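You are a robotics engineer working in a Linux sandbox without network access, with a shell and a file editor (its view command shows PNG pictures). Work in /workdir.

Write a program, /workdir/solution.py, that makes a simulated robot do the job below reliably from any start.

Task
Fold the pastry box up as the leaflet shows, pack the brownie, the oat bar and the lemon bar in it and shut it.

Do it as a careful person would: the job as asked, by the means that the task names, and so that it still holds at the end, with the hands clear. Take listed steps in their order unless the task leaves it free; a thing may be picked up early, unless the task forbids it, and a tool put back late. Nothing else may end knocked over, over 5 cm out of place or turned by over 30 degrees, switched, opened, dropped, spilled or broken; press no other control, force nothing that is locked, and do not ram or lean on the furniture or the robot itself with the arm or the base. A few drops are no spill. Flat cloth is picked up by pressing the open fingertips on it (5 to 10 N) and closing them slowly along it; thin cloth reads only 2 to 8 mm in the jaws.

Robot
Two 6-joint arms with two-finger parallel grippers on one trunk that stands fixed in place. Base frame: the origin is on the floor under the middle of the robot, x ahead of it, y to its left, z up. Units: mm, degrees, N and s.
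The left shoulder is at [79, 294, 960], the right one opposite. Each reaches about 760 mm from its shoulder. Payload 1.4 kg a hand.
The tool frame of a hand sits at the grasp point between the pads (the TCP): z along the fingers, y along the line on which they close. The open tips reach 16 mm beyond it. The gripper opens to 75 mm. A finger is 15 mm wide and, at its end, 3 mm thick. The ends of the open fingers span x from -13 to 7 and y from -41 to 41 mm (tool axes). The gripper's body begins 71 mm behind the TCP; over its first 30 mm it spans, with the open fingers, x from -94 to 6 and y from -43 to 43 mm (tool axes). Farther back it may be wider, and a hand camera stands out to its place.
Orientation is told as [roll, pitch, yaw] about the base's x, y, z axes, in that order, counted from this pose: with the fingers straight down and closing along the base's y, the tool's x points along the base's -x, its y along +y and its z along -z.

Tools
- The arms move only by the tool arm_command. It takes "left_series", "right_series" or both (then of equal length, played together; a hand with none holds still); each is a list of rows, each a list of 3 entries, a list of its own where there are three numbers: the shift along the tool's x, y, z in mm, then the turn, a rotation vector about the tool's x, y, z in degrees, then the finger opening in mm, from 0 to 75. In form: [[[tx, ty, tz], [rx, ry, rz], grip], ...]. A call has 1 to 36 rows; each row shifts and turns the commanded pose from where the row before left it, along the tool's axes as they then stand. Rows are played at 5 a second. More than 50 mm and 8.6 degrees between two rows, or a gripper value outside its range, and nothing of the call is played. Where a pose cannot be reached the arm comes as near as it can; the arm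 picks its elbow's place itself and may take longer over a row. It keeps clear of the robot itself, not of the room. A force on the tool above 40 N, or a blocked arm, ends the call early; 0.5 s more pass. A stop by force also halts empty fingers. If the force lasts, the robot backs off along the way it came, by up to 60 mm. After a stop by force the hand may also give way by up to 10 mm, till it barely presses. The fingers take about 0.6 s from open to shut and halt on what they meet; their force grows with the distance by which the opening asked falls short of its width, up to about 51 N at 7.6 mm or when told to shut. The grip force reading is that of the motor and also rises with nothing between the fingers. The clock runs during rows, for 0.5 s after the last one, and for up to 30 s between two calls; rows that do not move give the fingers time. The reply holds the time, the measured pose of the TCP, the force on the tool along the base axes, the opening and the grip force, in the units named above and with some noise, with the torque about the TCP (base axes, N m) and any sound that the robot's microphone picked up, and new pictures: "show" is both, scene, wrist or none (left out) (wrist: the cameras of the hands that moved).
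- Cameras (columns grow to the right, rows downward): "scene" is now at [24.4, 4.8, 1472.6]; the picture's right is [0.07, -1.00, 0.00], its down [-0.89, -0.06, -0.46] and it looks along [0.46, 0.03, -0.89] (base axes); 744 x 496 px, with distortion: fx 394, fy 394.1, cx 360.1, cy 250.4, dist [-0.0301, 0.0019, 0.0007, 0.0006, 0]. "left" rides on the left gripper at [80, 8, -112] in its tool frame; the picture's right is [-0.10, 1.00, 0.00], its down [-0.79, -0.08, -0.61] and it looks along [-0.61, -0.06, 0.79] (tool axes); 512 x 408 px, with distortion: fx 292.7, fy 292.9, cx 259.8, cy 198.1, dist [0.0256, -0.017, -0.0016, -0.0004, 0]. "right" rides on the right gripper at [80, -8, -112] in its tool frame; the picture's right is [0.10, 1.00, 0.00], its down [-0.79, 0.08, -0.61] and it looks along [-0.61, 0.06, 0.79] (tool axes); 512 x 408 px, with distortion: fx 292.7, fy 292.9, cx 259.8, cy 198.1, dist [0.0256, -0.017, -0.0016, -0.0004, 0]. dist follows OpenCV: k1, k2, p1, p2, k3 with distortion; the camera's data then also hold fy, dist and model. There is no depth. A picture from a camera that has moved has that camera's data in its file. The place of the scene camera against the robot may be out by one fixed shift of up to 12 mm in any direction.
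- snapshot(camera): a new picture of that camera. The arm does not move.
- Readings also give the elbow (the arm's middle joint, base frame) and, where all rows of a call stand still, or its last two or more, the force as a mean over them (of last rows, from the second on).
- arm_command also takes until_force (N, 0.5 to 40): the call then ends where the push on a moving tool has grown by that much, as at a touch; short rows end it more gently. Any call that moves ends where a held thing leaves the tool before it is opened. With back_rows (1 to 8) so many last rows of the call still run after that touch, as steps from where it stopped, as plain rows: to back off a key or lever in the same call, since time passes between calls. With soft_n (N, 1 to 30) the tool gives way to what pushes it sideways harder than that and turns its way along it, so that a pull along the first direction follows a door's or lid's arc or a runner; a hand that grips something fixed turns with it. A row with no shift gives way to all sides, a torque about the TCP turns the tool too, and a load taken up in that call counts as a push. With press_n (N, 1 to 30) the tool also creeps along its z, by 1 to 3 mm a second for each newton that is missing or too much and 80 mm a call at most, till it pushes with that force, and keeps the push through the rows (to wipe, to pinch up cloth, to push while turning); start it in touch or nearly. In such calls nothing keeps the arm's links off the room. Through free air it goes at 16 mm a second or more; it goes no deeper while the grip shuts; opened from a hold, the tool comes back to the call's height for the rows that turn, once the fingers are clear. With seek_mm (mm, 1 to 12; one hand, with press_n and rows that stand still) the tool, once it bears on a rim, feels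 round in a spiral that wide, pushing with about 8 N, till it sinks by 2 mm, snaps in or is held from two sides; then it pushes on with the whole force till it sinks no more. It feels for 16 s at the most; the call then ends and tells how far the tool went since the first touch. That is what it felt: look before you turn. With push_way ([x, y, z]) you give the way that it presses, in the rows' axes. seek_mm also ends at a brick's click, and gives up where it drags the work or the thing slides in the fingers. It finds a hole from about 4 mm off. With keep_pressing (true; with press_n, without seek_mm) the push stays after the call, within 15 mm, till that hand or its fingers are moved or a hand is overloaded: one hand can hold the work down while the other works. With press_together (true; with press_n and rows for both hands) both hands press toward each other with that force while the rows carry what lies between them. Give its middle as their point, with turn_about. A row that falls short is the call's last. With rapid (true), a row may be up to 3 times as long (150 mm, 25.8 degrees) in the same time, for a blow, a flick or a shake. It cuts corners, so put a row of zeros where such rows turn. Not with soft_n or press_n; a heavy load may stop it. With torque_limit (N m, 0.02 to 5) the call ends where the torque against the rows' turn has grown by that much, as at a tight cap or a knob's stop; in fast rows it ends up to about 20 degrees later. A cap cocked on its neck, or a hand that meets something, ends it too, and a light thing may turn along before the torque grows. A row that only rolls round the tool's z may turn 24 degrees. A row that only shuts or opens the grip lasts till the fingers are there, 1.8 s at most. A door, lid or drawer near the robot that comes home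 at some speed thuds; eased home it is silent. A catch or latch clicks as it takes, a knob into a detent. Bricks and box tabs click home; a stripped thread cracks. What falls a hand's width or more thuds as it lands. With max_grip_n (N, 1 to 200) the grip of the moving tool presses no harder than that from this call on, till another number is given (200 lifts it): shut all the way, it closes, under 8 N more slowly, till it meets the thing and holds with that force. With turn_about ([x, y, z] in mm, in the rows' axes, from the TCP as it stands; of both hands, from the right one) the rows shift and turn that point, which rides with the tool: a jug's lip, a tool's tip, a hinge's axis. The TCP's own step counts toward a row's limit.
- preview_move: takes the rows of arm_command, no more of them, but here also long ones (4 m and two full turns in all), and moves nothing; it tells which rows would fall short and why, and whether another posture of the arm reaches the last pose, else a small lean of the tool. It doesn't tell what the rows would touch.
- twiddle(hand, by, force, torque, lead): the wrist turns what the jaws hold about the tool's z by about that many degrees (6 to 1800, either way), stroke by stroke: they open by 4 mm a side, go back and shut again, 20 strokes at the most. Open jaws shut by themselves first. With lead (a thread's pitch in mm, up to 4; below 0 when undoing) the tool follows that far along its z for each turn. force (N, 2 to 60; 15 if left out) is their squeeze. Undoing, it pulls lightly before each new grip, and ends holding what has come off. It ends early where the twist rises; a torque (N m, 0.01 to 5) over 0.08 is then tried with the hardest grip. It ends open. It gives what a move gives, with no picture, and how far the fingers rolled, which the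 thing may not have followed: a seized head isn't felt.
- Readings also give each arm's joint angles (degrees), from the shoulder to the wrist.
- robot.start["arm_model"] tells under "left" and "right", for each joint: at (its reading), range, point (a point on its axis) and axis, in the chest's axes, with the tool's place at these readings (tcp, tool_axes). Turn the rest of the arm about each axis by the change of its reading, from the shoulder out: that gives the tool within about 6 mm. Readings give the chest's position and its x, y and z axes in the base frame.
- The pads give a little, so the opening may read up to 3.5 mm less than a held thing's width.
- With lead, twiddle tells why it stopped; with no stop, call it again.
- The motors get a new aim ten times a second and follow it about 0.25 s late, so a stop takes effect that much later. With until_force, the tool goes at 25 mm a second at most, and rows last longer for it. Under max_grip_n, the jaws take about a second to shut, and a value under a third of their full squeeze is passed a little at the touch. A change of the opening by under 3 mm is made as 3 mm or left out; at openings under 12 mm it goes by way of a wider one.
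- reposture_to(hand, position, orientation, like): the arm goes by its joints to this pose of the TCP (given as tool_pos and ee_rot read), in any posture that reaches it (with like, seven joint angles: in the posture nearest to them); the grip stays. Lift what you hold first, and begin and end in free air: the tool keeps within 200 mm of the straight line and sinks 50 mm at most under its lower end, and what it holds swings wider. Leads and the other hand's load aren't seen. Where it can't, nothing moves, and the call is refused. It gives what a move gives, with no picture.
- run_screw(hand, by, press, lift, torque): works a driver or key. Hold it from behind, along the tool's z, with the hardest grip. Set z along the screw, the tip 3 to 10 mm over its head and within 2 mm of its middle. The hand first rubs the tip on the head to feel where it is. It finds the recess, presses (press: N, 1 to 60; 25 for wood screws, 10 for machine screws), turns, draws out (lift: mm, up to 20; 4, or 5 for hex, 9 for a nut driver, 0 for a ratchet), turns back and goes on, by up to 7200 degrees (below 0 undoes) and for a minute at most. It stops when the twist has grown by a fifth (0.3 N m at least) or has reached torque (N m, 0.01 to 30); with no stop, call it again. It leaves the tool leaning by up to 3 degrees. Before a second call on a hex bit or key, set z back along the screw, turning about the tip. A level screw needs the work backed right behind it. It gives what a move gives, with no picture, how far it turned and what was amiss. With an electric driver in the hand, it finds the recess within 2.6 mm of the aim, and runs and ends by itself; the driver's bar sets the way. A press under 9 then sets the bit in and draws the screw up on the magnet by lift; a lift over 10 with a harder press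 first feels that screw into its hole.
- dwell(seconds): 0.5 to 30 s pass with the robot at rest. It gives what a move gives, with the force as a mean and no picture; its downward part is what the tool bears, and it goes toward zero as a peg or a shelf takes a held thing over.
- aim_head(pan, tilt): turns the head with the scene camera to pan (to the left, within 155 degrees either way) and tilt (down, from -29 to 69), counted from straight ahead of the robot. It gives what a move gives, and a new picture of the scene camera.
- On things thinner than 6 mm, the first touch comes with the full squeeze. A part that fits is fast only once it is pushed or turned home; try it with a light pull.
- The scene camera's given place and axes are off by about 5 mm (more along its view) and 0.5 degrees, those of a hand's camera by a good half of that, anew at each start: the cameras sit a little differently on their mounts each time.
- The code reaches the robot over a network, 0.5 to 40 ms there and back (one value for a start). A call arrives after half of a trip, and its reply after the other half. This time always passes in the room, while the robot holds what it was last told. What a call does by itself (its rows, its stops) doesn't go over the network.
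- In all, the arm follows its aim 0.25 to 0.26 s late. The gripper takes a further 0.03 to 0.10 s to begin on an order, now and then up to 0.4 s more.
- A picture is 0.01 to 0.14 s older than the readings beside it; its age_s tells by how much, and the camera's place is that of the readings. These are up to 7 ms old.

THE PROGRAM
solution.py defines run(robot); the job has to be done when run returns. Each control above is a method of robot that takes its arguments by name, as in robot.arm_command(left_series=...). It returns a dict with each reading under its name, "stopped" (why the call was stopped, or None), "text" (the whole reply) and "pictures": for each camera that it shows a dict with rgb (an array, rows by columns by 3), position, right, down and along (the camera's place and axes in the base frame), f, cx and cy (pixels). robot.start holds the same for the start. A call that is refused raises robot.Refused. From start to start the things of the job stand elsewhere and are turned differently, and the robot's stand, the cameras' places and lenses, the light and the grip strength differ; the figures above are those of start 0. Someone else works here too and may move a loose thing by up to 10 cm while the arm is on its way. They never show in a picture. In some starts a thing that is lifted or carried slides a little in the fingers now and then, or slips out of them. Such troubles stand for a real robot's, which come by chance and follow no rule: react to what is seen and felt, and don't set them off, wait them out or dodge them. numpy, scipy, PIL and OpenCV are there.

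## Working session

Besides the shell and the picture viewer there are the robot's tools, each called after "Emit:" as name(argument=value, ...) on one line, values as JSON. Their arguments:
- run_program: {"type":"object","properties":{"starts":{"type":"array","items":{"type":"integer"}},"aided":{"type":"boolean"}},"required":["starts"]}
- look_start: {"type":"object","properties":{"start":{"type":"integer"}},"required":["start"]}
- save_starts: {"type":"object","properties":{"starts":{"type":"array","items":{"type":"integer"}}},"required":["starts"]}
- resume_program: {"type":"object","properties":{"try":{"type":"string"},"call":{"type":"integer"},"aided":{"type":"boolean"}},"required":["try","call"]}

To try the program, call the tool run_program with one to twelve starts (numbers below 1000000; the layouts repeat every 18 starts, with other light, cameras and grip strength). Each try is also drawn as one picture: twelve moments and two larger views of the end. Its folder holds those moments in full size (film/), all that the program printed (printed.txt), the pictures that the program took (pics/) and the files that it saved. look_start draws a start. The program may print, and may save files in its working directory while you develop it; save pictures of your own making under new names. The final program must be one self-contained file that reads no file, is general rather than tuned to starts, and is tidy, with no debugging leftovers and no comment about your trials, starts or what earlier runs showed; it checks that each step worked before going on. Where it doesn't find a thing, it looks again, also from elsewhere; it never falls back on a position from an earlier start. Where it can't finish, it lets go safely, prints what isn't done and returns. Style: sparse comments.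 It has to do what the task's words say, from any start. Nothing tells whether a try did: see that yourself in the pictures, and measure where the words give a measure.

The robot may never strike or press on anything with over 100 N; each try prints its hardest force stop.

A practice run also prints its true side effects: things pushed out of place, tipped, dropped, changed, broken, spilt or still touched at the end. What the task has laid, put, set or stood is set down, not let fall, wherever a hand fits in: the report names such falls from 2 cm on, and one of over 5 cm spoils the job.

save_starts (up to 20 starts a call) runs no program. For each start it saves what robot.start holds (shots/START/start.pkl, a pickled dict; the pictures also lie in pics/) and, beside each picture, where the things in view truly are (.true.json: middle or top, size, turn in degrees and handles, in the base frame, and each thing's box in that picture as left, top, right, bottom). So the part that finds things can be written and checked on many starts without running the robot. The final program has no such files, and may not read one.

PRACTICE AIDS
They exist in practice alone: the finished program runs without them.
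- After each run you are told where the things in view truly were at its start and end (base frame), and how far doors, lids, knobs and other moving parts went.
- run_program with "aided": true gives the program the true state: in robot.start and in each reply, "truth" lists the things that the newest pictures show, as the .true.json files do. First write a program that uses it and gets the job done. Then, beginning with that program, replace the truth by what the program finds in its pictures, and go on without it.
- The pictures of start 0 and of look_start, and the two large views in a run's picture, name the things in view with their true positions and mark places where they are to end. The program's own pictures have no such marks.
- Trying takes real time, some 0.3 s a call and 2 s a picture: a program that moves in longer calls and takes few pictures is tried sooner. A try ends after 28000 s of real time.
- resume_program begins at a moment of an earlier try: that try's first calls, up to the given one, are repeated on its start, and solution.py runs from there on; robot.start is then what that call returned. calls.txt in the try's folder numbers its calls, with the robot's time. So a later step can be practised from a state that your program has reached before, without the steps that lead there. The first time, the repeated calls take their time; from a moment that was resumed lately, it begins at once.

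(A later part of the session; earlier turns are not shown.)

```bash
cd /workdir && cat src/k_lid.py
```

```text
# ---------------------------------------------------------------- the lid

PUSHERS = combinations((0, 40, -40), (1, -1), (0, 12, -12, 24, -24, 36, -36, 48, -48))


def pusher(option, shape, lean, r, off=0):
    """Shut fingers against the lid's outside, r from its hinge, coming from behind."""
    along, flip, skew = option
    return jaws(origin(unfold(shape)['lid'] @ move(along, r, -CARD / 2 - off)), -lean, 0, flip, skew)


class Raise(Step):
    """Tips the tray so that a finger gets under the lid, and stands the back wall and the lid up."""
    name, guesses = 'back wall', ({'back': 0, 'lid': 0}, {'back': 0, 'lid': 24})
    # Tilt, then the back wall and the lid as the finger would have them, and its lean.
    KEYS = np.array([(45, -22, -14, 66), (45, -8, -4, 66), (20, 22, 6, 66), (0, 52, 13, 63), (0, 90, 24, 55), (0, 28, 5, 60)])

    def __init__(self, angles):
        self.after, self.r = {**angles, 'back': 37, 'lid': max(angles.get('lid', 0), 8)}, 152 if angles.get('flap', 0) > 25 else 200
        self.tipped = {**angles, 'tilt': 45, 'back': angles.get('back', 0) - 9, 'lid': angles.get('lid', 0) - 5}
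        tilt, back, lid, lean = np.insert(self.KEYS, 2, self.KEYS[1:3].mean(0), 0)[[0, 0, 2, 3, 4, 5, 6]].T
        poses = back_off(pusher(PUSHERS.T[..., None], {'tilt': tilt, 'back': back, 'lid': lid}, lean, self.r), (30, 0, 0, 0, 0, 0, 12))
        shape = {**angles, 'tilt': tilt, 'back': np.r_[[self.tipped['back']] * 2, back[2:6], 37],
                 'lid': np.r_[[self.tipped['lid']] * 2, lid[2:6], 8]}
        self.helper = WallGrip(shape)
        self.sketch(PUSHERS, abs(PUSHERS[:, 0]) / 20 + abs(PUSHERS[:, 2]) / 6, poses, [0] * 7, shape, LID_PANELS)

    def do(self, job, side, *option):
        other = OTHER[side]
        grip = inv(job.box) @ job.hands[other].aim

        def pose(tilt, back, lid, lean):
            return job.box @ pusher(option, {'tilt': tilt, 'back': back, 'lid': lid}, lean, self.r)

        job.stand_aside(side, card=apply(job.box, self.swept))
        job.go(other, job.box @ tipped(np.linspace(0, 45, 18)) @ grip)
        job.angles = self.tipped
        job.approach(side, pose(*self.KEYS[0]), 0, check=False)
        keys = through(self.KEYS[:5], (5, 12, 10, 14))
        job.play({side: pose(*keys), other: job.box @ tipped(keys[0]) @ grip})
        job.angles = self.after
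        job.wait(8)
        job.go(side, pose(*through(self.KEYS[[4, 3, 5]], 8)))
        job.withdraw(side, 12)
        return {'back': 6, 'lid': 4}

    def review(self, angles):
        if angles['back'] < 20 and angles['lid'] > 14:
            angles.update(dict.fromkeys(EARS[2:], 79))
        return angles['back'] >= 20


class Wing(Step):
    """Takes a wing of the raised lid by its faces, from the lid's end, and turns it in."""

    def __init__(self, angles, name):
        self.name, self.before, self.start = name, dict(angles), angles.get(name, 0)
        self.after = {**angles, name: 88}
        self.helper = WallGrip({**angles, 'tilt': vec(0, 24, 12)})
        options = combinations((0, 12, 24), (0, 12, -12, 24), (160, 156))
        tilt, skew, top = options.T[..., None]
        turned = self.start + (top - self.start) * (0, 0, 0.5, 1)
        self.sketch(options, tilt / 6 + abs(skew) / 4 + (160 - top), back_off(self.pose(tilt, skew, turned), (55, 0, 0, 0)), (60, 60, 3, 3),
                    {**angles, name: turned, 'tilt': tilt, 'flap': angles.get('flap', 0) - vec(0, 0, 0, 35)}, [name, 'lid', 'flap'])

    def pose(self, tilt, skew, angle):
        s = outward(self.name)
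        return unfold({**self.before, 'tilt': tilt, self.name: angle})[self.name] @ by_faces(144 * s, 32, 90 + 90 * s, s, skew)

    def do(self, job, side, tilt, skew, top):
        other = OTHER[side]
        angles = np.linspace(self.start, top, int((top - self.start) / 5) + 2)
        path = job.box @ self.pose(tilt, skew, angles)
        tipping = job.box @ tipped(np.linspace(0, tilt, 10)) @ inv(job.box) @ job.hands[other].aim
        job.go(other, tipping)
        job.angles['tilt'] = tilt
        job.approach(side, path[0], 60, 55, check=False)
        bend(job, side, path, self.name)
        job.angles[self.name] = max(kept(top) - 5, self.start)
        job.go(side, path[angles > kept(top) - 6][::-1])
        job.set_grip(side, 30)
        job.withdraw(side, 55)
        job.go(other, tipping[::-1])
        del job.angles['tilt']
        return {self.name: 6, 'back': 4}


class Flap(Step):
    """Takes the flap by its faces and bends it over, letting the lid down as far as the arm needs.

    It is left springy: its push against the front wall is what keeps the lid shut.
    """
    name, TOP = 'flap', 134

    def __init__(self, angles):
        self.before, self.start = dict(angles), angles.get('flap', 0)
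        self.helper, self.after = WallGrip(self.before), {**angles, 'flap': kept(self.TOP), 'back': 4, 'lid': 3}
        options = combinations((0, 30, -30), (1, -1), (0, 12, -12, 24, -24), (0, 0.3, 0.6))
        along, flip, skew, share = options.T[..., None]
        turned = vec(self.start, self.start, max(self.start, 60), self.TOP, kept(self.TOP))
        shape = self.folds(turned, share)
        self.sketch(options, abs(along) / 20 + abs(skew) / 4 + 4 * share, back_off(self.pose(along, flip, skew, shape), (60, 0, 0, 0, 50)),
                    (60, 60, 3, 3, 30), shape, ['flap'])

    def folds(self, angle, share):
        left = 1 - (1 - share) * np.minimum((angle - self.start) / 60, 1)
        return {**self.before, 'flap': angle, 'back': left * self.before['back'], 'lid': left * self.before['lid']}

    def pose(self, along, flip, skew, shape):
        return unfold(shape)['flap'] @ by_faces(along, 15, -90, flip, skew)

    def do(self, job, side, along, flip, skew, share):
        angles = np.linspace(self.start, self.TOP, 36)
        path = job.box @ self.pose(along, flip, skew, self.folds(angles, share))
        job.approach(side, path[0], 60, 60)
        bend(job, side, path, 'flap', -Z * np.maximum(angles[:, None] - 70, 0) / 30)
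        job.go(side, path[angles > kept(self.TOP) - 3][::-1])
        job.angles = {**self.after, 'back': 5 + share * self.before['back']}
        job.set_grip(side, 30)
        job.withdraw(side, 50)
        return {'back': 8, 'flap': 6}


class Tucker:
    """A helper that holds the front wall down with a fingertip, and then pushes the flap in behind it."""
    opening, touch = 0, ('flap', 'front', 'top', 'inner')
    options = combinations((0, 30, -30), (1, -1), (0, 15, -15, 30, -30))
    cost = abs(options[:, 0]) / 15 + abs(options[:, 2]) / 6

    def __init__(self, shape):
        self.shape, self.option = shape, None

    @staticmethod
    def on_wall(option):
        along, flip, skew = option
        return FRONT @ jaws(vec(along, 92.5, 57), -32, 0, flip, skew)

    @staticmethod
    def on_flap(option, lid, flap):
        along, flip, skew = option
        P = origin(unfold({'back': 90, 'lid': lid, 'flap': flap})['flap'] @ move(-along, np.interp(lid, (70, 78), (35, 28)), -CARD))
        return FRONT @ jaws(apply(FRONT, P), -45, 0, flip, skew)

    def round_to_flap(self, option, flap):
        return move(0, vec(-32, -12, 0, 0), vec(-8, 0, 0, 0)) @ self.on_flap(option, 55, flap - 29)

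    def poses(self, side, boxes):
        option = self.options.T[..., None]
        return boxes[:, None, None] @ join(back_off(self.on_wall(option), (25, 0, 0)), self.on_flap(option, vec(65), vec(46)),
                                           back_off(self.on_flap(option, 78, vec(105, 105)), (0, 50)))

    def take(self, job, side, option):
        self.option = self.options[option]
        T = job.box @ self.on_wall(self.option)
        job.approach(side, T, 0, 25)
        job.go(side, T, force=ramp(-6 * Z, 4, 1))


class Close(Step):
    """Pushes the lid over from behind while the helper tucks the flap in, and presses it down."""
    name, bearing, pushed, pressed = 'lid', vec(0, -30, 0), False, False
    guesses = [{'back': back, 'lid': lid} for back, lid in ((88, 90), (86, 68), (82, 32), (42, 45), (40, 20))]

    def __init__(self, angles):
        back, lid = angles['back'], angles['lid']
        self.after = {**angles, 'back': 90, 'lid': 90, 'flap': 85}
        # The back wall, the lid, and the finger's lean, distance from the hinge and distance off the lid.
        self.keys = np.array([(back, lid, 66, 150, 18), (max(back, 60), max(lid, 15), 66, 150, 0), (90, max(lid, 30), 55, 140, 0),
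                              (90, 55, 48, 130, 0), (90, 65, 45, 130, 0), (90, 78, 45, 130, 0), (90, 90, 35, 130, 0)])
        keys = self.keys[[0, 0, 2, 4, 5, 6]].T
        shape = {**angles, 'back': keys[0], 'lid': keys[1]}
        self.helper = Tucker(shape)
        self.sketch(PUSHERS, abs(PUSHERS[:, 0]) / 15 + abs(PUSHERS[:, 2]) / 6, back_off(self.pose(PUSHERS.T[..., None], *keys), (38, 0, 0, 0, 0, 0)),
                    [0] * 6, shape, LID_PANELS)

    def pose(self, option, back, lid, lean, r, off=0):
        return pusher(option, {'back': back, 'lid': lid}, lean, r, off)

    def do(self, job, side, *option):
        other, tucker = OTHER[side], self.helper

        def pose(*keys):
            return job.box @ self.pose(option, *keys)

        def tucking(lid, flap):
            return job.box @ tucker.on_flap(tucker.option, lid, flap)

        job.approach(side, pose(*self.keys[0]), 0, 38, check=False)
        job.go(side, pose(*through(self.keys[:4], 10)))
        self.pushed = True
        if not job.has_come_to({'back': 90, 'lid': 55}, {'lid': 3, 'flap': 3}):
            raise Failed('the lid is jammed')
        wall, flap = tucker.on_wall(tucker.option), job.angles['flap']
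        job.go(other, job.box @ join(move(0, vec(0, 0, -15), vec(0, 3, 8)) @ wall, tucker.round_to_flap(tucker.option, flap)))
        lid, flap = through([(55, flap - 29), (64, flap - 19), (65, flap), (68, 105), (78, 105)], (6, 5, 10, 10))
        job.play({side: pose(90, lid, np.interp(lid, (55, 64), (48, 45)), 130), other: tucking(lid, flap)})
        job.go(other, back_off(tucking(78, 105), (4, 8)))
        job.withdraw(other, 45)
        for keys in np.array_split(through(self.keys[5:], 14), 3, axis=1):
            job.go(side, pose(*keys))
            lag = (origin(job.pose(side)) - origin(job.hands[side].aim))[2]
            job.note('closing', keys[1, -1], lag)
            if lag > 6:
                break
        else:
            job.go(side, pose(*self.keys[-1]), force=ramp(-10 * Z, 4))
            job.wait(3)
            job.angles, self.pressed = self.after, True
        job.go(side, up(np.arange(0, 60, 3)) @ job.hands[side].true(read_pose(job.reading, side)))
        job.withdraw(side, 20)
        job.wait(5)
        return {'lid': 6, 'back': 4} if self.pressed else {'lid': 12, 'back': 6, 'flap': 6}

    def review(self, angles):
        if self.pushed and angles['lid'] < 40:
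            angles.update(dict.fromkeys(WINGS, 69))
        if self.pressed and min(angles['back'], angles['lid']) > 80:
            angles.update(back=90, lid=90)
        return shut(angles)


def remaining(angles, shift=0):
    """The leaflet's steps that are still to be done; shift changes the order among like ones."""
    steps = []

    def due(name, least):
        return angles.get(name, 0) < least

    def add(kind, *name):
        nonlocal angles
        if kind in (Wing, Flap, Close) and angles.get('back', 0) < 22:
            add(Raise)
        if kind is not Seat and angles.get('grips', 0) >= (1 if kind is Close else 3):
            add(Seat)
        steps.append(kind(angles, *name))
        angles = steps[-1].after

    def rolled(names):
        return names[shift % len(names):] + names[:shift % len(names)]

    if not locked(angles):
        for name in rolled(SIDES):
            if due(name, 29):
                add(Pinch, name)
            if due(name, 72):
                add(Fold, name)
        if due('inner', 31) and due('front', 20):
            add(Pinch, 'inner')
        for name in rolled(EARS):
            if due(name, 80):
                add(Ear, name)
        if due('front', 20):
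            add(Lift)
        add(Lock)
    for name in rolled(EARS[2:]):
        if due(name, 80):
            add(Ear, name)
    for name in rolled(WINGS):
        if due(name, 70):
            add(Wing, name)
    if due('flap', 45):
        add(Flap)
    if not shut(angles):
        add(Close)
    return steps
```

```bash
cd /workdir && cat src/h_cakes.py; sed -n 1,135p src/e_find.py
```

```text
# ---------------------------------------------------------------- moving the cakes

# Pitch, the toe's height (the camera under the hand has to clear the table), its depth past the cake's end, and cost.
STANCES = np.array([(33, 5, 18, 16), (44, 5, 18, 17.5), (50, 5, 14, 18), (55, 9, 11, 19), (57, 12.5, 11, 22), (59, 16, 11, 25),
                    (57, 12.5, 6, 36), (59, 16, 6, 39)])


def grasps(name, rough):
    """Poses of a hand that holds a cake, in the cake's frame, and their costs.

    Pitch adds to the reach; rough grasps add more by taking the cake at its near end, askew or lengthwise.
    """
    def by_its_end(yaws, across, along, skews):
        stances = STANCES[STANCES[:, 1] < height - 7]
        yaw, stance, skew = combinations(yaws, range(len(stances)), skews).T
        pitch, low, depth, cost = stances[stance.astype(int)].T
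        s, c = sind(abs(skew)), cosd(skew)
        x = depth + (across * s - along * c) / 2
        y = np.sign(skew) * (across / c + 2 * x * s / c - along * s - across * c) / 4
        return turn(Z, yaw - skew) @ tip_at(vec(x, y, low), 0, pitch, point=TOE), cost + abs(skew) / 3

    length, width, height = CAKES[name]
    yaws = range(0, 360, 90 if length == width else 180)
    yaw, pitch = combinations(yaws, (0, 12, 24, 33, 41)).T
    found = [(turn(Z, yaw) @ tip_at(vec(0.35 * pitch - 11, 0, 4.5), 0, pitch, point=TOE), pitch / 8)]
    if rough:
        found.append(by_its_end(yaws, width, length, np.linspace(-1, 1, 5) * (18 if length == width else 28)))
    if rough and width < length < 72:
        poses, cost = by_its_end((90, 270), length, width, [0])
        found.append((poses, cost + 14))
    return [np.concatenate(column) for column in zip(*found)]


def squared(grip):
    """A grasp once the jaws have turned the cake square between them."""
    T = turn(Z, -wrap(yaw_of(grip), 90)) @ grip
    return T @ move(0, -(origin(T) * T[..., :3, 1]).sum(-1), 0)


def span(name, grip):
    return abs(squared(grip)[..., :3, 1]) @ CAKES[name]


def way_in(name, grip, rows=(4, 3, 3, 3)):
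    """A path to a grasp: from above, or along the table where the cake hardly fits between the jaws."""
    above, low, behind = through([(35, 35, 24), (13, 4, 24), (4, 0, 18), (1, 0, 7), (0, 0, 0)], rows)
    along = low[:, None] * Z + behind[:, None] * unit(grip[..., None, :3, 0] * (1, 1, 0))
    return frame(np.where(span(name, grip)[..., None, None] > 65, along, above[:, None] * Z)) @ grip[..., None, :, :]


def cake_points(name, T):
    return apply(T, combinations((-0.5, -0.17, 0.17, 0.5), (-0.5, 0, 0.5), (0.3, 1)) * CAKES[name])


def slots(name):
    """Places for a cake in the tray, clear of the lid's wings and flap, and their costs: corners are best."""
    x, y, yaw = combinations(np.linspace(-1, 1, 13), np.linspace(-1, 1, 13), (0, 90, 180, 270)).T
    play = (76, 74) - np.where(yaw[:, None] % 180 == 0, CAKES[name][:2], CAKES[name][1::-1]) / 2
    return move(x * play[:, 0], 6 + y * play[:, 1], CARD) @ turn(Z, yaw), ((1 - abs(vec(x, y))) * play).sum(1) / 3


def sweeps(side, name, cake):
    """Strokes with the flat of the shut fingers, where the cake goes once it lies flush with them, and their costs."""
    options = combinations((1, -1), range(-10, 46, 11), (15, 25, 35), (0, 15, 30, 45), (35, 50, 65, 90, 120))
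    way, swivel, beyond, bend, length = options.T[..., None]
    yaw = heading(side, origin(cake)) + way * (swivel + bend * np.linspace(0, 1, 16))
    along, ahead = vec(cosd(yaw), sind(yaw), 0), vec(-way * sind(yaw), way * cosd(yaw), 0)
    turned = yaw - yaw[:, :1] + wrap(yaw[:, :1] - yaw_of(cake), 90)
    R = turn(Z, yaw_of(cake) + turned)
    corners = cake_points(name, cake) - origin(cake)
    first = corners[(ahead[:, 0] @ corners.T).argmin(1), None]
    start = origin(cake) + beyond[..., None] * along[:, :1] + ((first * ahead[:, :1]).sum(-1, keepdims=True) - 9) * ahead[:, :1]
    steps = (cosd(22) * ahead - sind(22) * along) * length[..., None] / 15
    tips = start + np.cumsum(steps, 1) - steps[:, :1]
    centres = tips - (beyond[..., None] - 4) * along + abs(ahead[:, :1] @ R[:, 0, :3, :3]) @ CAKES[name][:, None] / 2 * ahead
    # Only the fingers' last 30 mm are low enough to push, and a cake turns by about a degree for each millimetre.
    doubt = (abs(beyond - (first * along[:, :1]).sum(-1) - 16) - 14).clip(0) + (abs(turned[:, -1:]) - 1.1 * (length - 9)).clip(0)
    return frame(tips + 6 * Z) @ attitude(yaw, 65) @ turn(Z, 90 * way) @ frame(-TOE), frame(centres) @ R, (length / 8 + doubt)[:, 0]


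def footprint(P):
    """Points taken down onto the table and thinned out."""
    return np.unique((P.reshape(-1, 3) * (1, 1, 0) / 10).round(), axis=0) * 10 + TABLE * Z


class Carrier(Surveyor):
    """Moves cakes out of the way and into the box."""

    def cake_room(self, name, T):
        """How far a cake at T keeps from the standing card and the other cakes."""
        card = surface(self.angles, 16)
        points = [apply(self.box, card[card[:, 2] > 8]), [(0, 0, 0)]]
        points += [cake_points(other, pose) for other, pose in self.all_cakes().items() if other != name]
        return cake_block(name, T).distance(np.vstack(points)).min(-1)

    def grasp_margins(self, side, name, T, grips, spare=75):
        """For each place of a cake and each grasp, how much room the hand has with its jaws so much wider than the cake."""
        poses = T[:, None, None] @ way_in(name, grips, 1)[:, (0, 1, 4), :]
        if T[0, 2, 3] > TABLE + 1:
            poses = up(vec(30, 12, 0)) @ poses
        opening = np.minimum(span(name, grips) + spare, 75)[:, None]
        return np.minimum(self.margin(side, poses, opening, self.box, self.angles, [name]).min(-1), 15)

    def best_move(self, name, targets, cost):
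        """The hand and the grasp for taking a cake to one of the targets, and that target."""
        parking = len(targets) and targets[0, 2, 3] < TABLE + 1
        grips, effort = grasps(name, rough=parking)
        effort = effort + self.whim(len(effort))
        room = np.minimum(1.5 * self.cake_room(name, targets) - 6, 15)
        best = np.argsort(cost - 1.5 * room + 1000 * (room <= 0))[:min(1200, (room > 0).sum())]
        targets, cost, room = targets[best], cost[best], room[best]
        moves = []
        for side in SIDE:
            pick = self.grasp_margins(side, name, self.cakes[name][None], grips)[0]
            for i in np.argsort(effort - pick + 1000 * (pick <= 0))[:min(8, (pick > 0).sum(), len(targets))]:
                margin = np.minimum(self.grasp_margins(side, name, targets, squared(grips[i:i + 1]), 12)[:, 0], room)
                score = np.where(margin > 5 * parking, 1.5 * margin + pick[i] - cost - effort[i], -np.inf)
                moves.append((score.max(), side, grips[i], targets[score.argmax()]))
        best = max(moves, key=lambda found: found[0], default=[-np.inf])
        return best[1:] if np.isfinite(best[0]) else None

    def free_places(self, name, reserved):
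        """Other places on the table for a cake, and their distances from the box and from the reserved points."""
        u, v, yaw = combinations(range(-480, 500, 24), range(55, 420, 24), range(0, 180, 30)).T
        T, now = self.table @ move(u, v, 0) @ turn(Z, yaw), self.cakes[name]
        other = (norm(origin(T) - origin(now)) > 25) | (abs(wrap(yaw_of(T) - yaw_of(now), 90)) > 20)
        T = T[other & (norm(origin(T) - (150, 0, TABLE)) < 620) & (self.room_gap(origin(T)[:, None] + 20 * Z, 0) > 50)]
        taken = footprint(np.vstack([reserved, apply(self.box, surface(self.angles))]))
        gap = np.concatenate([cake_block(name, part).distance(taken).min(-1) for part in np.array_split(T, 10)])
        T, gap = T[gap > 26], gap[gap > 26]
        return join(T, T @ turn(Z, 180)), np.tile(gap, 2)

    def park(self, name, reserved=np.zeros((0, 3)), onward=None):
        """Sets a cake down clear of the reserved points, where it is easy to take up and on to one of the onward places.

        A cake that can't be taken has its way cleared or is raked instead. Tells whether any of this could be done.
        """
        T, gap = self.free_places(name, reserved)
        grips, effort = (a[1::2] for a in grasps(name, False))
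        handy = []
        for side in SIDE:
            margins = self.grasp_margins(side, name, T[:len(T) // 2], grips)
            if onward is not None:
                margins = np.minimum(margins, self.grasp_margins(side, name, onward, grips, 12).max(0, initial=-60))
            handy.append((margins - effort).max(1))
        cost = norm(origin(T) - origin(self.cakes[name])) / 25 - np.minimum(gap, 110 if len(reserved) else 50) / 4
        cost -= np.tile(np.max(handy, 0).clip(-60), 2) * (0.5 if onward is None else 2)
        if self.carry(name, T, cost):
            return True
        centre, order = origin(self.cakes[name]), self.nearest_first()
        for fan in (0, 45):
            bearing, swivel, distance = combinations([heading(side, centre) for side in SIDE], np.linspace(-fan, fan, 11), range(60, 250, 20)).T
            lanes = centre - vec(distance * cosd(bearing + swivel), distance * sind(bearing + swivel), 0)
            for other in order[:order.index(name)]:
                if cake_block(other, self.cakes[other]).distance(lanes).min() < 18:
                    return self.park(other, np.vstack([reserved, lanes]))
            if self.rake(name):
                return True
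        return False

    def far_off(self, name):
        grips = self.cakes[name] @ grasps(name, False)[0]
        return max(self.margin(side, grips, 75, touch=[name]).max() for side in SIDE) < -15

    def nearest_first(self):
        return sorted(self.cakes, key=lambda name: norm(origin(self.cakes[name])[:2]))

    def pack(self, name):
        """Packs a cake or brings it nearer to that; tells whether it could."""
        places, cost = slots(name)
        places = self.box @ places
        if not self.carry(name, places, cost):
            return self.park(name, onward=places[self.cake_room(name, places) > 4])
        self.packed[name] = inv(self.box) @ self.cakes.pop(name)
        self.observe()
        return True

    def table_shade(self, view, centre):
        ring = centre + lattice(range(-120, 121, 8), range(-120, 121, 8))
        shades = shade_at(view, ring[view.sees(ring)])
        shades = shades[shades[:, 0] > np.median(shades[:, 0]) - 0.7]
        return np.median(shades[shades[:, 1] <= np.percentile(shades[:, 1], 35)], 0)

    def come_to(self, side, name, T, opening):
        """Takes a hand to T and finds the cake anew with its camera."""
        self.stand_aside(OTHER[side], avoid=self.hands[side].spheres(T, opening))
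        self.fly(side, T, opening)
        view, before = self.look(side), self.cakes[name]
        cake, shown, seen = self.trace(view, name, self.table_shade(view, origin(before)), before, (8, 8, 30))
        self.note('close', name, cake, origin(cake) - origin(before), shown, seen, view)
        if seen > 0.25:
            self.cakes[name] = cake
            if shown < 0.4 * seen:
                self.lose(name)
                raise Moved(f'the {name} has been moved')

    def strokes(self, name, cake):
        """The strokes that can be made at a cake there, best first: score, hand, path and where the cake goes."""
        grips, effort = grasps(name, True)
        card, found = apply(self.box, surface(self.angles, 16)), []

        def room(cakes):
            gaps = self.cake_room(name, cakes), cake_block(name, cakes).distance(card).min(-1)
            return np.min([*gaps, self.room_gap(origin(cakes)[..., None, :] + 20 * Z, 40), self.inland(origin(cakes)) - 45], 0)

        for side in SIDE:
            paths, cakes, cost = sweeps(side, name, cake)
            poses = join(up(30) @ paths[:, :1], paths[:, ::3], up(35) @ back_off(paths[:, -1:], 22))
            margin = self.margin(side, poses, 0, self.box, self.angles, [name]).min(1).clip(None, 10)
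            for i in np.flatnonzero((margin > 1) & (cost < 30)):
                if room(cakes[i, 5::5]).min() > min(10, room(cake) - 4):
                    then = max((self.grasp_margins(hand, name, cakes[i, -1:], grips) - effort / 2).max() for hand in SIDE)
                    found.append((margin[i] + then - cost[i], side, paths[i], cakes[i, -1]))
        return sorted(found, key=lambda stroke: -stroke[0])

    def rake(self, name):
        """Sweeps a cake that no hand can take to a better place; tells whether there was a way to."""
        strokes = self.strokes(name, self.cakes[name])[:10]
        if not strokes:
            return False
        scores = [stroke[0] for stroke in strokes]
        if scores[0] < -5:  # it takes a second stroke
            scores = [max([then[0] for then in self.strokes(name, cake)] + [score - 20]) for score, _, _, cake in strokes]
        score, side, path, cake = strokes[np.argmax(scores - self.whim(len(scores)))]
        self.note('rake', name, side, self.cakes[name], cake, score)
        before = origin(self.cakes[name])
        self.come_to(side, name, up(30) @ path[0], 0)
        shift = origin(self.cakes[name]) - before
        if norm(shift) < 14:
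            path, self.busy[side] = frame(shift) @ path, None
            self.go(side, join(up(vec(20, 12, 6, 2)) @ path[0], path, path[-1]))
            self.cakes[name] = cake
            self.go(side, up(vec(0, 2, 10, 20, 35)) @ path[-1] @ move(vec(-4, -8, -10, -10, -10), 0, vec(0, -2, -8, -14, -22)))
            del self.busy[side]
            self.lose(name)
            self.seek_cakes()
        return True

    def carry(self, name, targets, cost):
        """Takes a cake to the best of the targets; tells whether it could reach one."""
        for _ in range(4):
            found = self.best_move(name, targets, cost)
            if found is None:
                return False
            side, grip, target = found
            planned = self.cakes[name] @ grip
            self.note('carry', name, side, self.cakes[name], target, apply(grip, TOE), np.degrees(np.arccos(-grip[2, 2])))
            self.stand_aside(OTHER[side], avoid=self.hands[side].spheres(line(planned, up(60) @ target @ grip, 60, 30), 75))
            self.come_to(side, name, self.cakes[name] @ way_in(name, grip)[0], 75)
            T = self.cakes[name] @ grip
            if max(apart(T, planned)) < 12 and self.grasp_margins(side, name, self.cakes[name][None], grip[None]).min() > -3:
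                break
        else:
            raise Failed(f'cannot get hold of the {name}')
        self.busy[side] = None
        self.go(side, self.cakes[name] @ way_in(name, grip))
        # A hard bar stops the jaws; a soft cake hardly does, and would be dented if they shut any farther.
        for force in (3, 4) if name == 'oat bar' else (5, 6):
            self.go(side, T, [span(name, grip) - 0.12 * CAKES[name][1]] * 12, max_grip_n=force)
            self.note('gripped', self.opening(side), self.squeeze(side))
            if self.squeeze(side) > 2:
                break
        self.load = side, name, squared(grip)
        if not self.holds_cake():
            raise Failed(f'missed the {name}')
        self.go(side, up(vec(3, 8, 14, 18)) @ T, carrying=True)
        self.set_down(target)
        return True

    def set_down(self, target):
        side, name, grip = self.load
        lift = 70 if target[2, 3] > TABLE + 1 else 18
        self.fly(side, up(lift) @ target @ grip)
        self.go(side, up(np.r_[np.arange(lift, 8, -8), 5, 2, 0, -1, -1]) @ target @ grip, carrying=True)
        self.note('lowered', self.opening(side))
        if not self.holds_cake():
            raise Slipped(f'lost the {name}')
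        self.set_grip(side, self.opening(side) + 14, 4)
        self.cakes[name], self.load = target, None
        self.go(side, up(np.linspace(4, max(lift, 35), 6)) @ target @ grip)
        del self.busy[side]

    def holds_cake(self):
        return self.squeeze(self.load[0]) > 1.1

    def load_margin(self, T):
        """How much room the carried cake has with the hand at T."""
        _, name, grip = self.load
        cake = T @ inv(grip)
        P = cake_points(name, cake)
        return 2 * np.min([self.cake_room(name, cake), self.room_gap(P, 0), CHEST.distance(P).min(-1), P[..., 2].min(-1) - TABLE - 11], 0)
# ---------------------------------------------------------------- finding the box

def find_box(views, angles, guess=None):
    """The box's pose, from laying its outline over the card's colour as seen from above."""
    plan = Plan(views)
    light, tint = plan.shade[..., 0], plan.shade[..., 1]
    near = plan.seen & (norm(plan.points - (400, 0, TABLE)) < 380) & (light > 3.9)
    grey, brown = np.percentile(tint[near], [25, 93])
    card = np.clip((tint - grey) / (brown - grey), 0, 1)
    card[light < np.median(light[near & (card > 0.8)]) - 0.9] = 0.2
    card = np.where(plan.seen, card - 0.35, 0).astype(np.float32)
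    eye, half = origin(views[0].T), 115
    centre = vec(400, 0, TABLE) if guess is None else origin(guess)
    far = norm(plan.points - centre)[half:-half, half:-half] > (450 if guess is None else 180)
    peaks = []
    for yaw in np.arange(0, 360, 3) if guess is None else yaw_of(guess) + np.arange(-45, 46, 3):
        shape = np.zeros((2 * half + 1,) * 2, np.uint8)
        for name, T in unfold(angles).items():
            P = apply(on_table(*centre[:2], yaw) @ T, PANELS[name].outline)
            P = eye + (P - eye) * (TABLE - eye[2]) / (P[:, 2:] - eye[2])
            cv2.fillPoly(shape, [np.round((P - centre)[:, :2] / plan.CELL + half).astype(np.int32)], 1)
        ring = cv2.dilate(shape, np.ones((13, 13), np.uint8)) - shape
        score = cv2.matchTemplate(card, (shape / shape.sum() - ring / ring.sum()).astype(np.float32), cv2.TM_CCORR)
        score[far] = -1
        _, peak, _, (i, j) = cv2.minMaxLoc(score)
        peaks.append((peak, *plan.points[j + half, i + half, :2], yaw))

    def best_fit(boxes):
        return max((fit_box(views[:1], box, angles, reaches=(12, 8, 4, 3)) for box in boxes), key=lambda fit: fit[2] - 0.3 * fit[3])[0]

    starts = []
    while peaks and len(starts) < 4:
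        _, x, y, yaw = max(peaks)
        starts.append(on_table(x, y, yaw))
        peaks = [peak for peak in peaks if abs(wrap(peak[3] - yaw)) > 20]
    return best_fit(best_fit(starts) @ move(vec(0, 0, 0, 0, 0, 30, -30), vec(0, 30, -30, 60, -60, 0, 0), 0))


class Match:
    """Where the box's outline (and the lines on its lying panels) show within reach pixels of where they are expected.

    T is the camera's pose in the box frame.
    """

    def __init__(self, view, T, angles, reach, lines=False, names=NAMES):
        self.view, self.expected, self.parts = view, 0, []
        self.steps = np.arange(-reach, reach + 0.01, 0.5)
        for marks, panels in (EDGES, names), (LINES, lying(angles) if lines else ()):
            pick = np.flatnonzero(np.isin(marks.panel, [NAMES.index(n) for n in panels]))
            P, out, normal = marks.placed(angles, pick)
            seen = view.sees(apply(view.T @ inv(T), P)) & view.inside(view.pixels(P, T), 6)
            if seen.sum() > 2:
                self.add(marks, T, angles, pick[seen], P[seen], out[seen], normal[seen])

    def add(self, marks, T, angles, pick, P, out, normal):
        view = self.view
        uv = view.pixels(P, T)
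        along = view.pixels(P + np.cross(normal, out), T) - uv
        n = unit(along[:, ::-1] * (1, -1) + 1e-9)
        scale = ((view.pixels(P + out, T) - uv) * n).sum(1)
        n *= np.where(scale < 0, -1, 1)[:, None]
        lift = np.full(len(P), CARD / 2)
        if marks is EDGES:
            lift *= np.sign(((view.pixels(P + normal, T) - uv) * n).sum(1))
        uv = view.pixels(P + lift[:, None] * normal, T)
        if marks is EDGES:
            def covered(d):
                return np.isfinite(card_distance(origin(T), view.rays(uv + d * n, T), angles))

            keep = ~covered(1.5) & ~covered(4) & ~covered(8) & covered(-3)
            pick, lift, uv, n, along = (a[keep] for a in (pick, lift, uv, n, along))
            self.expected += len(pick)
            gain, least = self.edge_gain(uv, n), 0.2
        else:
            bare = card_distance(origin(T), unit(P - origin(T)), angles) > norm(P - origin(T)) - 6
            gain, least = self.line_gain(uv, n, np.maximum(2.5, 4 * abs(scale))[:, None]) * bare[:, None], 0.025
        k, i = gain.argmax(1), np.arange(len(pick))
        ok = (gain[i, k] > least) & (k > 0) & (k < len(self.steps) - 1)
        k = np.clip(k, 1, len(self.steps) - 2)
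        a, b, c = gain[i, k - 1], gain[i, k], gain[i, k + 1]
        found = uv + n * (self.steps[k] + 0.25 * (a - c) / np.minimum(a - 2 * b + c, -1e-6))[:, None]
        weight = np.sqrt(np.minimum(norm(along) / 0.5, 1)) * (1 if marks is EDGES else 0.5)
        self.parts.append((marks, pick[ok], lift[ok], found[ok], n[ok] * weight[ok, None]))

    def profile(self, image, uv, n, offset):
        return sample(image, uv[:, None] + (self.steps + offset)[..., None] * n[:, None])

    def edge_gain(self, uv, n):
        (warm_in, warm_out), (red_in, red_out), (tint_in, tint_out) = (
            [self.profile(image, uv, n, s * d) for s in (-1, 1)]
            for image, d in ((self.view.warm, 1), (self.view.red, 3), (self.view.tint, 3)))
        return (warm_in - warm_out) / (0.35 * red_in + 8) * (red_out > 0.3 * red_in) * (tint_in - tint_out > 0.22)

    def line_gain(self, uv, n, width):
        left, a, b, c, right = (self.profile(self.view.red, uv, n, d * width) for d in (-1, -0.25, 0, 0.25, 1))
        tint = np.minimum(*(self.profile(self.view.tint, uv, n, d * width) for d in (-1, 1)))
        on_card = tint > np.median(sample(self.view.tint, uv)) - 0.2
        return ((left + right) / 2 - (a + b + c) / 3) / (np.minimum(left, right) + 1) * on_card

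    def errors(self, T, angles):
        errors = [np.zeros(0)]
        for marks, pick, lift, found, n in self.parts:
            P, _, normal = marks.placed(angles, pick)
            errors.append(((self.view.pixels(P + lift[:, None] * normal, T) - found) * n).sum(1))
        return np.concatenate(errors)


def fit_box(views, box, angles, loose=None, spread=(30, 30, 10), reaches=(8, 5, 3, 3)):
    """Fits the box's place and the loose angles (name: how far off it may be) to the views.

    Gives the pose, the angles, and how many of the outline's points agree and were to be seen.
    """
    loose = loose or {}

    def state(x):
        changed = {name: angles.get(name, 0) + d for name, d in zip(loose, x[3:])}
        return move(x[0], x[1], 0) @ box @ turn(Z, x[2]), {**angles, **changed}

    def errors(x):
        pose, folds = state(x)
        return np.concatenate([m.errors(inv(pose) @ m.view.T, folds) / m.view.slop for m in matches])

    x = np.zeros(3 + len(loose))
    for reach in reaches:
        pose, folds = state(x)
        matches = [Match(v, inv(pose) @ v.T, folds, reach * v.slop) for v in views]
        x = solve(errors, np.r_[spread, list(loose.values())], reach / 4, x)
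    return *state(x), int((abs(errors(x)) < 1.3).sum()), sum(m.expected for m in matches)


def best_angles(views, box, angles, name, spread):
    """Sets one angle to what the views bear out most, within twice its spread."""
    def support(change):
        folds = {**angles, name: angles.get(name, 0) + change}
        matches = [Match(v, inv(box) @ v.T, folds, 4 * v.slop, names=with_children([name])) for v in views]
```

```bash
cd /workdir && sed -n 135,175p src/e_find.py; cat dev.py; cat pz.sh; cat tips.py; cat lg.py
```

```text
        matches = [Match(v, inv(box) @ v.T, folds, 4 * v.slop, names=with_children([name])) for v in views]
        errors = np.concatenate([m.errors(inv(box) @ m.view.T, folds) / m.view.slop for m in matches])
        return np.exp(-(errors / 2.5) ** 2).sum() - 0.3 * sum(m.expected for m in matches) - 3 * (change / spread) ** 2

    return {**angles, name: angles.get(name, 0) + max(np.arange(-2 * spread, 2 * spread + 1, 4), key=support)}


def locate_camera(view, T, angles, reaches=(28, 28, 14, 7, 3)):
    """The camera's pose over the box from the guess T, the whitening matrix of its error, and the number of points used."""
    x, firm = np.zeros(6), lying(angles).union(WALLS if locked(angles) else ())
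    for reach in reaches:
        match = Match(view, T @ nudge(x), angles, reach, True, firm)
        x = solve(lambda y: match.errors(T @ nudge(y), angles), [12] * 3 + [4] * 3, reach / 4, x)
    T = T @ nudge(x)
    e = match.errors(T, angles)
    J = np.array([(match.errors(T @ nudge(d), angles) - e) / 1e-3 for d in np.eye(6) * 1e-3]).T[abs(e) < 0.7]
    cover = np.linalg.inv(J.T @ J / 0.8 ** 2 + 1e-4 * np.eye(6))
    if view.read is not None:
        cover += np.diag([0.45 ** 2] * 3 + [0.12 ** 2] * 3)
    return T, np.linalg.inv(np.linalg.cholesky(cover)), len(J)


# ---------------------------------------------------------------- finding the other things

def near_to(shade, wanted, tolerance):
    return np.exp(-0.5 * (((shade - wanted) / tolerance) ** 2).sum(-1) ** 2)


def find_table(plan, box):
    """The table's frame and the shade of its top."""
    P = apply(inv(box), plan.points)
    beside = np.maximum(abs(P[..., 0]) - 147, abs(P[..., 1] - 85) - 297)
    close = plan.seen & (beside > -20) & (beside < 60)
    ring = plan.shade[close]
    grey = ring[near_to(ring[::5, None], ring[::5], (0.15, 0.03, 0.02)).sum(1).argmax() * 5]
    shade = cv2.GaussianBlur(plan.shade, (0, 0), 1)
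    even = (np.hypot(*np.gradient(shade[..., 0])) < 0.022) & (near_to(shade, grey, (0.32, 0.05, 0.035)) > 0.4)
    _, parts = cv2.connectedComponents(cv2.erode((even & plan.seen).astype(np.uint8), None), connectivity=4)
    top = cv2.dilate((np.isin(parts, parts[close]) & (parts > 0)).astype(np.float32), None, iterations=3)
    known = cv2.erode((plan.seen & (beside > 0)).astype(np.float32), None, iterations=3)
    top, other = cv2.blur(top, (3, 3)), cv2.blur(known * (1 - top), (3, 3))
# development wrapper: call counter, truth, checkpoints
import sys,pickle,os,time
sys.path.insert(0,'/workdir')
import core
from core import *
np.set_printoptions(precision=1,suppress=True,linewidth=200)
class Counted:
    def __init__(s,robot,n=0): s.r=robot; s.n=n; s.start=robot.start; s.Refused=robot.Refused; s.truth={}; s.fresh=[]; s.job=None; s.log=open('log.pkl','wb'); s.take(robot.start)
    def take(s,r):
        for t in r.get('truth') or []:
            if t['name']!='lid': s.truth[t['name'].replace('pastry box ','')]=t
        if r.get('truth'): s.fresh=[t['name'].replace('pastry box ','') for t in r['truth'] if t['name']!='lid']
    def __getattr__(s,k):
        f=getattr(s.r,k)
        def g(**a):
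            s.n+=1
            try: r=f(**a)
            except s.Refused as e: print('  [%d] REFUSED'%s.n,k,e); s.n-=1; raise
            s.take(r)
            J=s.job; pickle.dump((s.n,k,a,{x:v for x,v in r.items() if x not in ('pictures','text','truth')},J and {x:h.command for x,h in J.hands.items()}),s.log); s.log.flush()
            for k2 in r:
                if not k2.startswith(('left','right','chest','head pan','time','text','pictures','truth','stop','taken')) or (k2=='stopped' and r[k2]): print('  [%d]'%s.n,k2,str(r[k2]).replace('the commanded pose is now the measured one','').replace('stopped in ','')[:110])
            for l in r['text'].split('\n'):
                if l.split(':')[0] not in r and 'joints allow' not in l and l.strip(): print('  [%d] TEXT'%s.n,l[:200])
            return r
        return g
def fmt(w):
    if isinstance(w,np.ndarray) and w.shape==(4,4): return '(%.1f %.1f %.0f y%.1f)'%(*origin(w)-(0,0,740),yaw_of(w))
    if isinstance(w,dict): return '{'+' '.join(f'{k}={fmt(v)}' for k,v in w.items())+'}'
    return '%.1f'%w if isinstance(w,(float,np.floating)) else str(w)
SHORT={'front':'front wall','top':'wall top','inner':'inner wall','back':'back wall','lid':'lid','flap':'lid flap'}
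for a,b in (('near','left'),('far','right')): SHORT.update({a+' side':b+' side',a+' front ear':b+' front ear',a+' back ear':b+' back ear',a+' wing':b+' lid wing'})
def tangles(r,fresh=False): return {k:r.truth[v]['now'] for k,v in SHORT.items() if v in r.truth and 'now' in r.truth[v] and (not fresh or v in r.fresh)}
def tbox(r):
    t=r.truth.get('pastry box'); return None if t is None else on_table(*t['centre'][:2],t['yaw'])
def pack_view(v):
    d={k:x for k,x in v.__dict__.items() if k not in ('rgb','colour','red','warm','tint')}; d['png']=cv2.imencode('.png',v.rgb)[1]; return d
def unpack_view(d):
    v=View(dict(rgb=cv2.imdecode(d['png'],1),right=X,down=Y,along=Z,position=(0,0,0),f=1,cx=0,cy=0)); v.__dict__.update(d); return v
def note(s,*w):
    r=s.robot
    if w[0]=='observe':
        _,box,ang,agree,expected,views=w; tb=tbox(r); ta=tangles(r)
        pickle.dump(dict(views=[pack_view(v) for v in views],before=s.box,angles=dict(s.angles),box=box,found=ang,tbox=tb,tangles=ta,fresh=tangles(r,True)),open('obs_%04d.pkl'%r.n,'wb'))
        w=('observe',box,'%d/%d'%(agree,expected),*['%s %.0f>%.0f (%.0f)'%(k,s.angles.get(k,0),v,ta.get(k,np.nan)) for k,v in ang.items()])
        if tb is not None: w+=('err',np.r_[origin(box)[:2]-origin(tb)[:2],wrap(yaw_of(box)-yaw_of(tb))])
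    if w[0]=='close':
        pickle.dump(dict(view=pack_view(w[-1]),name=w[1],near=s.cakes[w[1]],found=w[2],truth=r.truth.get(w[1])),open('close_%04d.pkl'%r.n,'wb')); w=w[:-1]
    if w[0]=='still': pickle.dump(dict(view=pack_view(w[-1]),name=w[1],near=s.cakes[w[1]]),open('still_%04d.pkl'%r.n,'wb')); w=w[:-1]
    if w[0] in ('close','cake') and w[1] in r.truth: t=r.truth[w[1]]; w+=('true',np.array(t['centre'][:2]),t['yaw'])
    if w[0]=='sure' and w[1]<1.5 and w[3]>0.8*w[4]: return
    if w[0]=='calibrated': w=w[:-1]
    print('[%d]'%r.n,*map(fmt,w),flush=True)
core.Surveyor.note=note
def save(name,J):
    r,rd=J.robot,J.reading; J.robot=None; J.reading={k:v for k,v in rd.items() if k!='pictures'}
    pickle.dump((r.n,J.__dict__,r.truth),open(name+'.pkl','wb')); J.robot,J.reading=r,rd; print('CHECKPOINT',name,'call',r.n)
def load(path,robot,cls=None):
    n,d,truth=pickle.load(open(f'/workdir/runs/{path}.pkl','rb')); cls=cls or getattr(core,'Job',Surveyor); J=cls.__new__(cls); J.__dict__.update(d); J.robot=Counted(robot,n); J.robot.truth={**truth,**J.robot.truth}; J.robot.job=J; return J
def quiet(J): J.robot.aim_head(pan=150,tilt=-25)
def begin(robot,cls=None):
    J=(cls or getattr(core,'Job',Planner))(Counted(robot)); J.robot.job=J; return J
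def calls(path):
    f=open('/workdir/runs/'+path+'/log.pkl','rb'); out=[]
    while True:
        try: out.append(pickle.load(f))
        except EOFError: return out
_settle=Rig.settle
def settle(s,side):
    c=s.hands[side].command; d,a=apart(c,read_pose(s.reading,side))
    if d>6 or a>2:
        q=joints_for(side,c); S=arm_spheres(side,q,s.opening(side)); g=CHEST.distance(S[:-3])-RADII[:-3]
        print('  [%d] HELD'%s.robot.n,side,'%.1f %.1f'%(d,a),'q',q,'dq',np.delete(s.reading[side+'_joint angles'],2)-q,'tip',apply(c,TIP),'chest',g.argmin(),g.min().round(),'F',s.reading[side+'_ft_force'])
    _settle(s,side)
Rig.settle=settle
_adv=core.Job.advance
def advance(s):
    if hasattr(s.robot,'truth'):
        r,rd=s.robot,s.reading; s.robot=None; s.reading={k:v for k,v in rd.items() if k!='pictures'}; d=dict(s.__dict__); d['last_view']=pack_view(s.last_view)
        d['hands']={k:copy.copy(h) for k,h in s.hands.items()}
        for h in d['hands'].values(): h.tips=[]
        pickle.dump((r.n,d,r.truth),open('ck%04d.pkl'%r.n,'wb')); s.robot,s.reading=r,rd
        ta=tangles(r); bad={k:'%.0f/%.0f'%(s.angles.get(k,0),v) for k,v in ta.items() if abs(s.angles.get(k,0)-v)>9}
        if bad: print('  off:',bad)
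    return _adv(s)
core.Job.advance=advance
def resume(path,robot):
    J=load(path,robot)
    if isinstance(J.last_view,dict): J.last_view=unpack_view(J.last_view)
    return J
def go(robot,path=None,stop=4):
    J=resume(path,robot) if path else begin(robot)
    if path: J.survey=lambda:None
    count=[0]
    def note2(*w):
        note(J,*w)
        if w[0]=='TROUBLE':
            count[0]+=1
            if count[0]>=stop: raise SystemError('enough')
    core.Surveyor.note=lambda s,*w:note2(*w)
    if path:
        del J.survey; core.Surveyor.survey=lambda s:None
    try: J.work(); print('ALL DONE')
    except (Failed,SystemError) as e: print('GAVE UP',e)
    except Exception:
        import traceback; print('CRASH',traceback.format_exc()[-900:])
    print('final',{k:round(v) for k,v in tangles(J.robot).items()}); quiet(J)

def spy(J,*names):
    J.robot.snapshot(camera='scene'); t=tangles(J.robot,True); return ' '.join('%s=%.1f'%(k,t.get(k,np.nan)) for k in names)
def trace(J,side,*names):
    """prints the truth after every move"""
    play=Rig.play
    def p(s,*a,**k):
        try: play(s,*a,**k)
        finally:
            T=inv(s.box)@s.pose(side); print('   [%d]'%s.robot.n,spy(s,*names),'tip',apply(T,TIP),'o %.1f g %.1f'%(s.opening(side),s.squeeze(side)),np.round(s.reading[side+'_ft_force']))
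    Rig.play=p
def one(robot,path):
    J=resume(path,robot); return J
def to_file(): sys.stdout=open('full.txt','w',buffering=1)
_go=go
def go(*a): to_file(); _go(*a)
def until(test):
    """makes the job end when test(job) holds at the start of an advance"""
    adv=core.Job.advance
    def a(s):
        if test(s): raise SystemError('stop here')
        return adv(s)
    core.Job.advance=a
#!/bin/bash
# pz.sh run from to
awk -v a=${2:-0} -v b=${3:-9999} '{ if (match($0,/\[[0-9]+\]/)) n=substr($0,RSTART+1,RLENGTH-2)+0; if (n>=a && n<=b) print }' runs/$1/full.txt | grep -v "calibrated\|sure by\|follow [01]\|clamped [12]\|turned [12]\|held thing left\|HELD\|lowered\|wall 9" | sed -E 's/; the commanded.*//; s/\(the readings.*//; s/ 0 y/ y/g; s/near /n/g; s/far /f/g; s/ err .*//; s/ +/ /g; s/observe/obs/; s/([0-9]{2,})\.[0-9]/\1/g' | cut -c1-${4:-150}
# tips.py run ck side a b: both fingertips in the box frame
from dev import *
run,ck,side,a,b=sys.argv[1:6]
d=pickle.load(open('runs/%s/ck%04d.pkl'%(run,int(ck)),'rb'))[1]; h=d['hands'][side]
for n,k,arg,r,cmd in calls(run):
    if int(a)<=n<=int(b) and 'left_tool_pos' in r and k!='snapshot':
        T=inv(d['box'])@h.true(read_pose(r,side)); o=r[side+'_opening']
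        print(n,*[apply(T,TIP+Y*s*o/2) for s in (1,-1)],'o %.1f g %.1f'%(o,r[side+'_gripper_force']),np.round(d['box'][:3,:3].T@r[side+'_ft_force']),r.get('heard') or '')
# lg.py run side first last : readings per call, with lag of the tips behind the command
from dev import *
C=calls(sys.argv[1]); sides=sys.argv[2].split(','); a,b=int(sys.argv[3]),int(sys.argv[4])
for i,(n,k,arg,r,cmd) in enumerate(C):
    if a<=n<=b and 'left_tool_pos' in r:
        s='%d %s'%(n,k[:5] if k!='arm_command' else 'x%d'%max(len(v) for x,v in arg.items() if 'series' in x))
        for side in sides:
            T=read_pose(r,side); c=C[min(i+1,len(C)-1)][4][side]
            s+=' | tip %s lag %s rot %s o %.1f g %.1f F %s'%(apply(T,TIP)-(0,0,740),apply(T,TIP)-apply(c,TIP),rotvec(inv(c)@T),r[side+'_opening'],r[side+'_gripper_force'],np.round(r[side+'_ft_force']))
        print(s,r.get('heard') or '')
```

```bash
cd /workdir && ls runs | tail -20; ./pz.sh 105_start42 0 9999 130 | grep -n "Lock" ; ./pz.sh 105_start42 0 9999 130 | tail -42
```

```text
096_start30
096_start31
096_start47
097_start22
098_start33
099_start33
100_start33
101_start33
102_start33
103_start33
104_start33
105_start37
105_start38
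105_start40
105_start42
105_start49
105_start65
106_start15
107_start38
108_start38
195:[1125] Lock inner wall right [72. 1. 18.] 18
[945] place 2 11 15 4 (376 67 y64)
[945] slide 41 (376 67 y64) 12
[960] rubbed {left=12 right=9.1} {left=2.4 right=1.7}
[966] obs (374 60 y54) 331/333 fside 89>89 (88) nside 88>88 (88)
[966] slide 10 (376 67 y64) 12
[977] rubbed {left=9.1 right=9.3} {left=0.4 right=0.3}
[983] obs (375 63 y61) 328/329 fside 89>89 (88) nside 88>88 (88)
[983] Ear ffront ear left [ -1. -12. 90. 0.] 23
[1004] obs (376 64 y61) 391/402 ffront ear 50>50 (50) fside 89>89 (89)
[1004] Ear ffront ear left [ 1. 0. 152. 14.] 13
[1025] obs (376 64 y61) 368/377 ffront ear 89>89 (89) fside 89>89 (89)
[1025] Ear nback ear left [ 1. 0. 147. 0.] 7.4
[1045] obs (376 65 y61) 356/367 nback ear 86>86 (86) nside 88>88 (88)
[1045] place 5 9 10 1 (381 63 y17)
[1045] slide 36 (381 63 y17) 3.7
[1059] rubbed {left=7.2 right=10} {left=-3.9 right=-2.5}
[1065] obs (382 61 y16) 21/391 fside 89>89 (89) nside 88>88 (88)
[1066] obs (395 67 y45) 346/348 fside 89>89 (89) nside 88>88 (88)
[1066] slide 24 (381 63 y17) 15
[1079] rubbed {left=8.6 right=9.5} {left=1.9 right=-0.7}
[1085] obs (379 71 y24) 369/372 fside 89>89 (88) nside 88>88 (88)
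[1085] slide 7 (381 63 y17) 15
[1098] rubbed {left=3.7 right=11} {left=-5.1 right=3.4}
[1104] obs (384 69 y20) 379/383 fside 89>89 (88) nside 88>88 (88)
[1104] Lift front wall right [20. 1. 0.] 25
[1113] squeezed 3.2
[1125] obs (385 67 y20) 417/423 front 41>45 (46)
[1125] Lock inner wall right [72. 1. 18.] 18
[1136] pressed (12, 26) 25 
[1139] pressed (20, 6) 9.0 
[1140] pressed (28, 19) 19 
[1141] pressed (20, 6) 9.3 
 [1142] heard click, click
[1142] pressed (29, 14) 14 click, click
[1143] pressed (0, 24) 24 click, click
[1154] TROUBLE something is caught in the right hand
[1162] TROUBLE something is caught in the right hand
[1170] TROUBLE something is caught in the right hand
 [1177] stopped row 1 (right hand): the force on the tool passed its limit at 40 N 
[1178] TROUBLE stopped in row 1 (right hand): the force on the tool passed its limit at 40 N 
GAVE UP enough
final {'front': 53, 'top': 45, 'inner': 74, 'back': 0, 'lid': 0, 'flap': 0, 'nside': 88, 'nfront ear': 88, 'nback ear': 86, 'nwing
```

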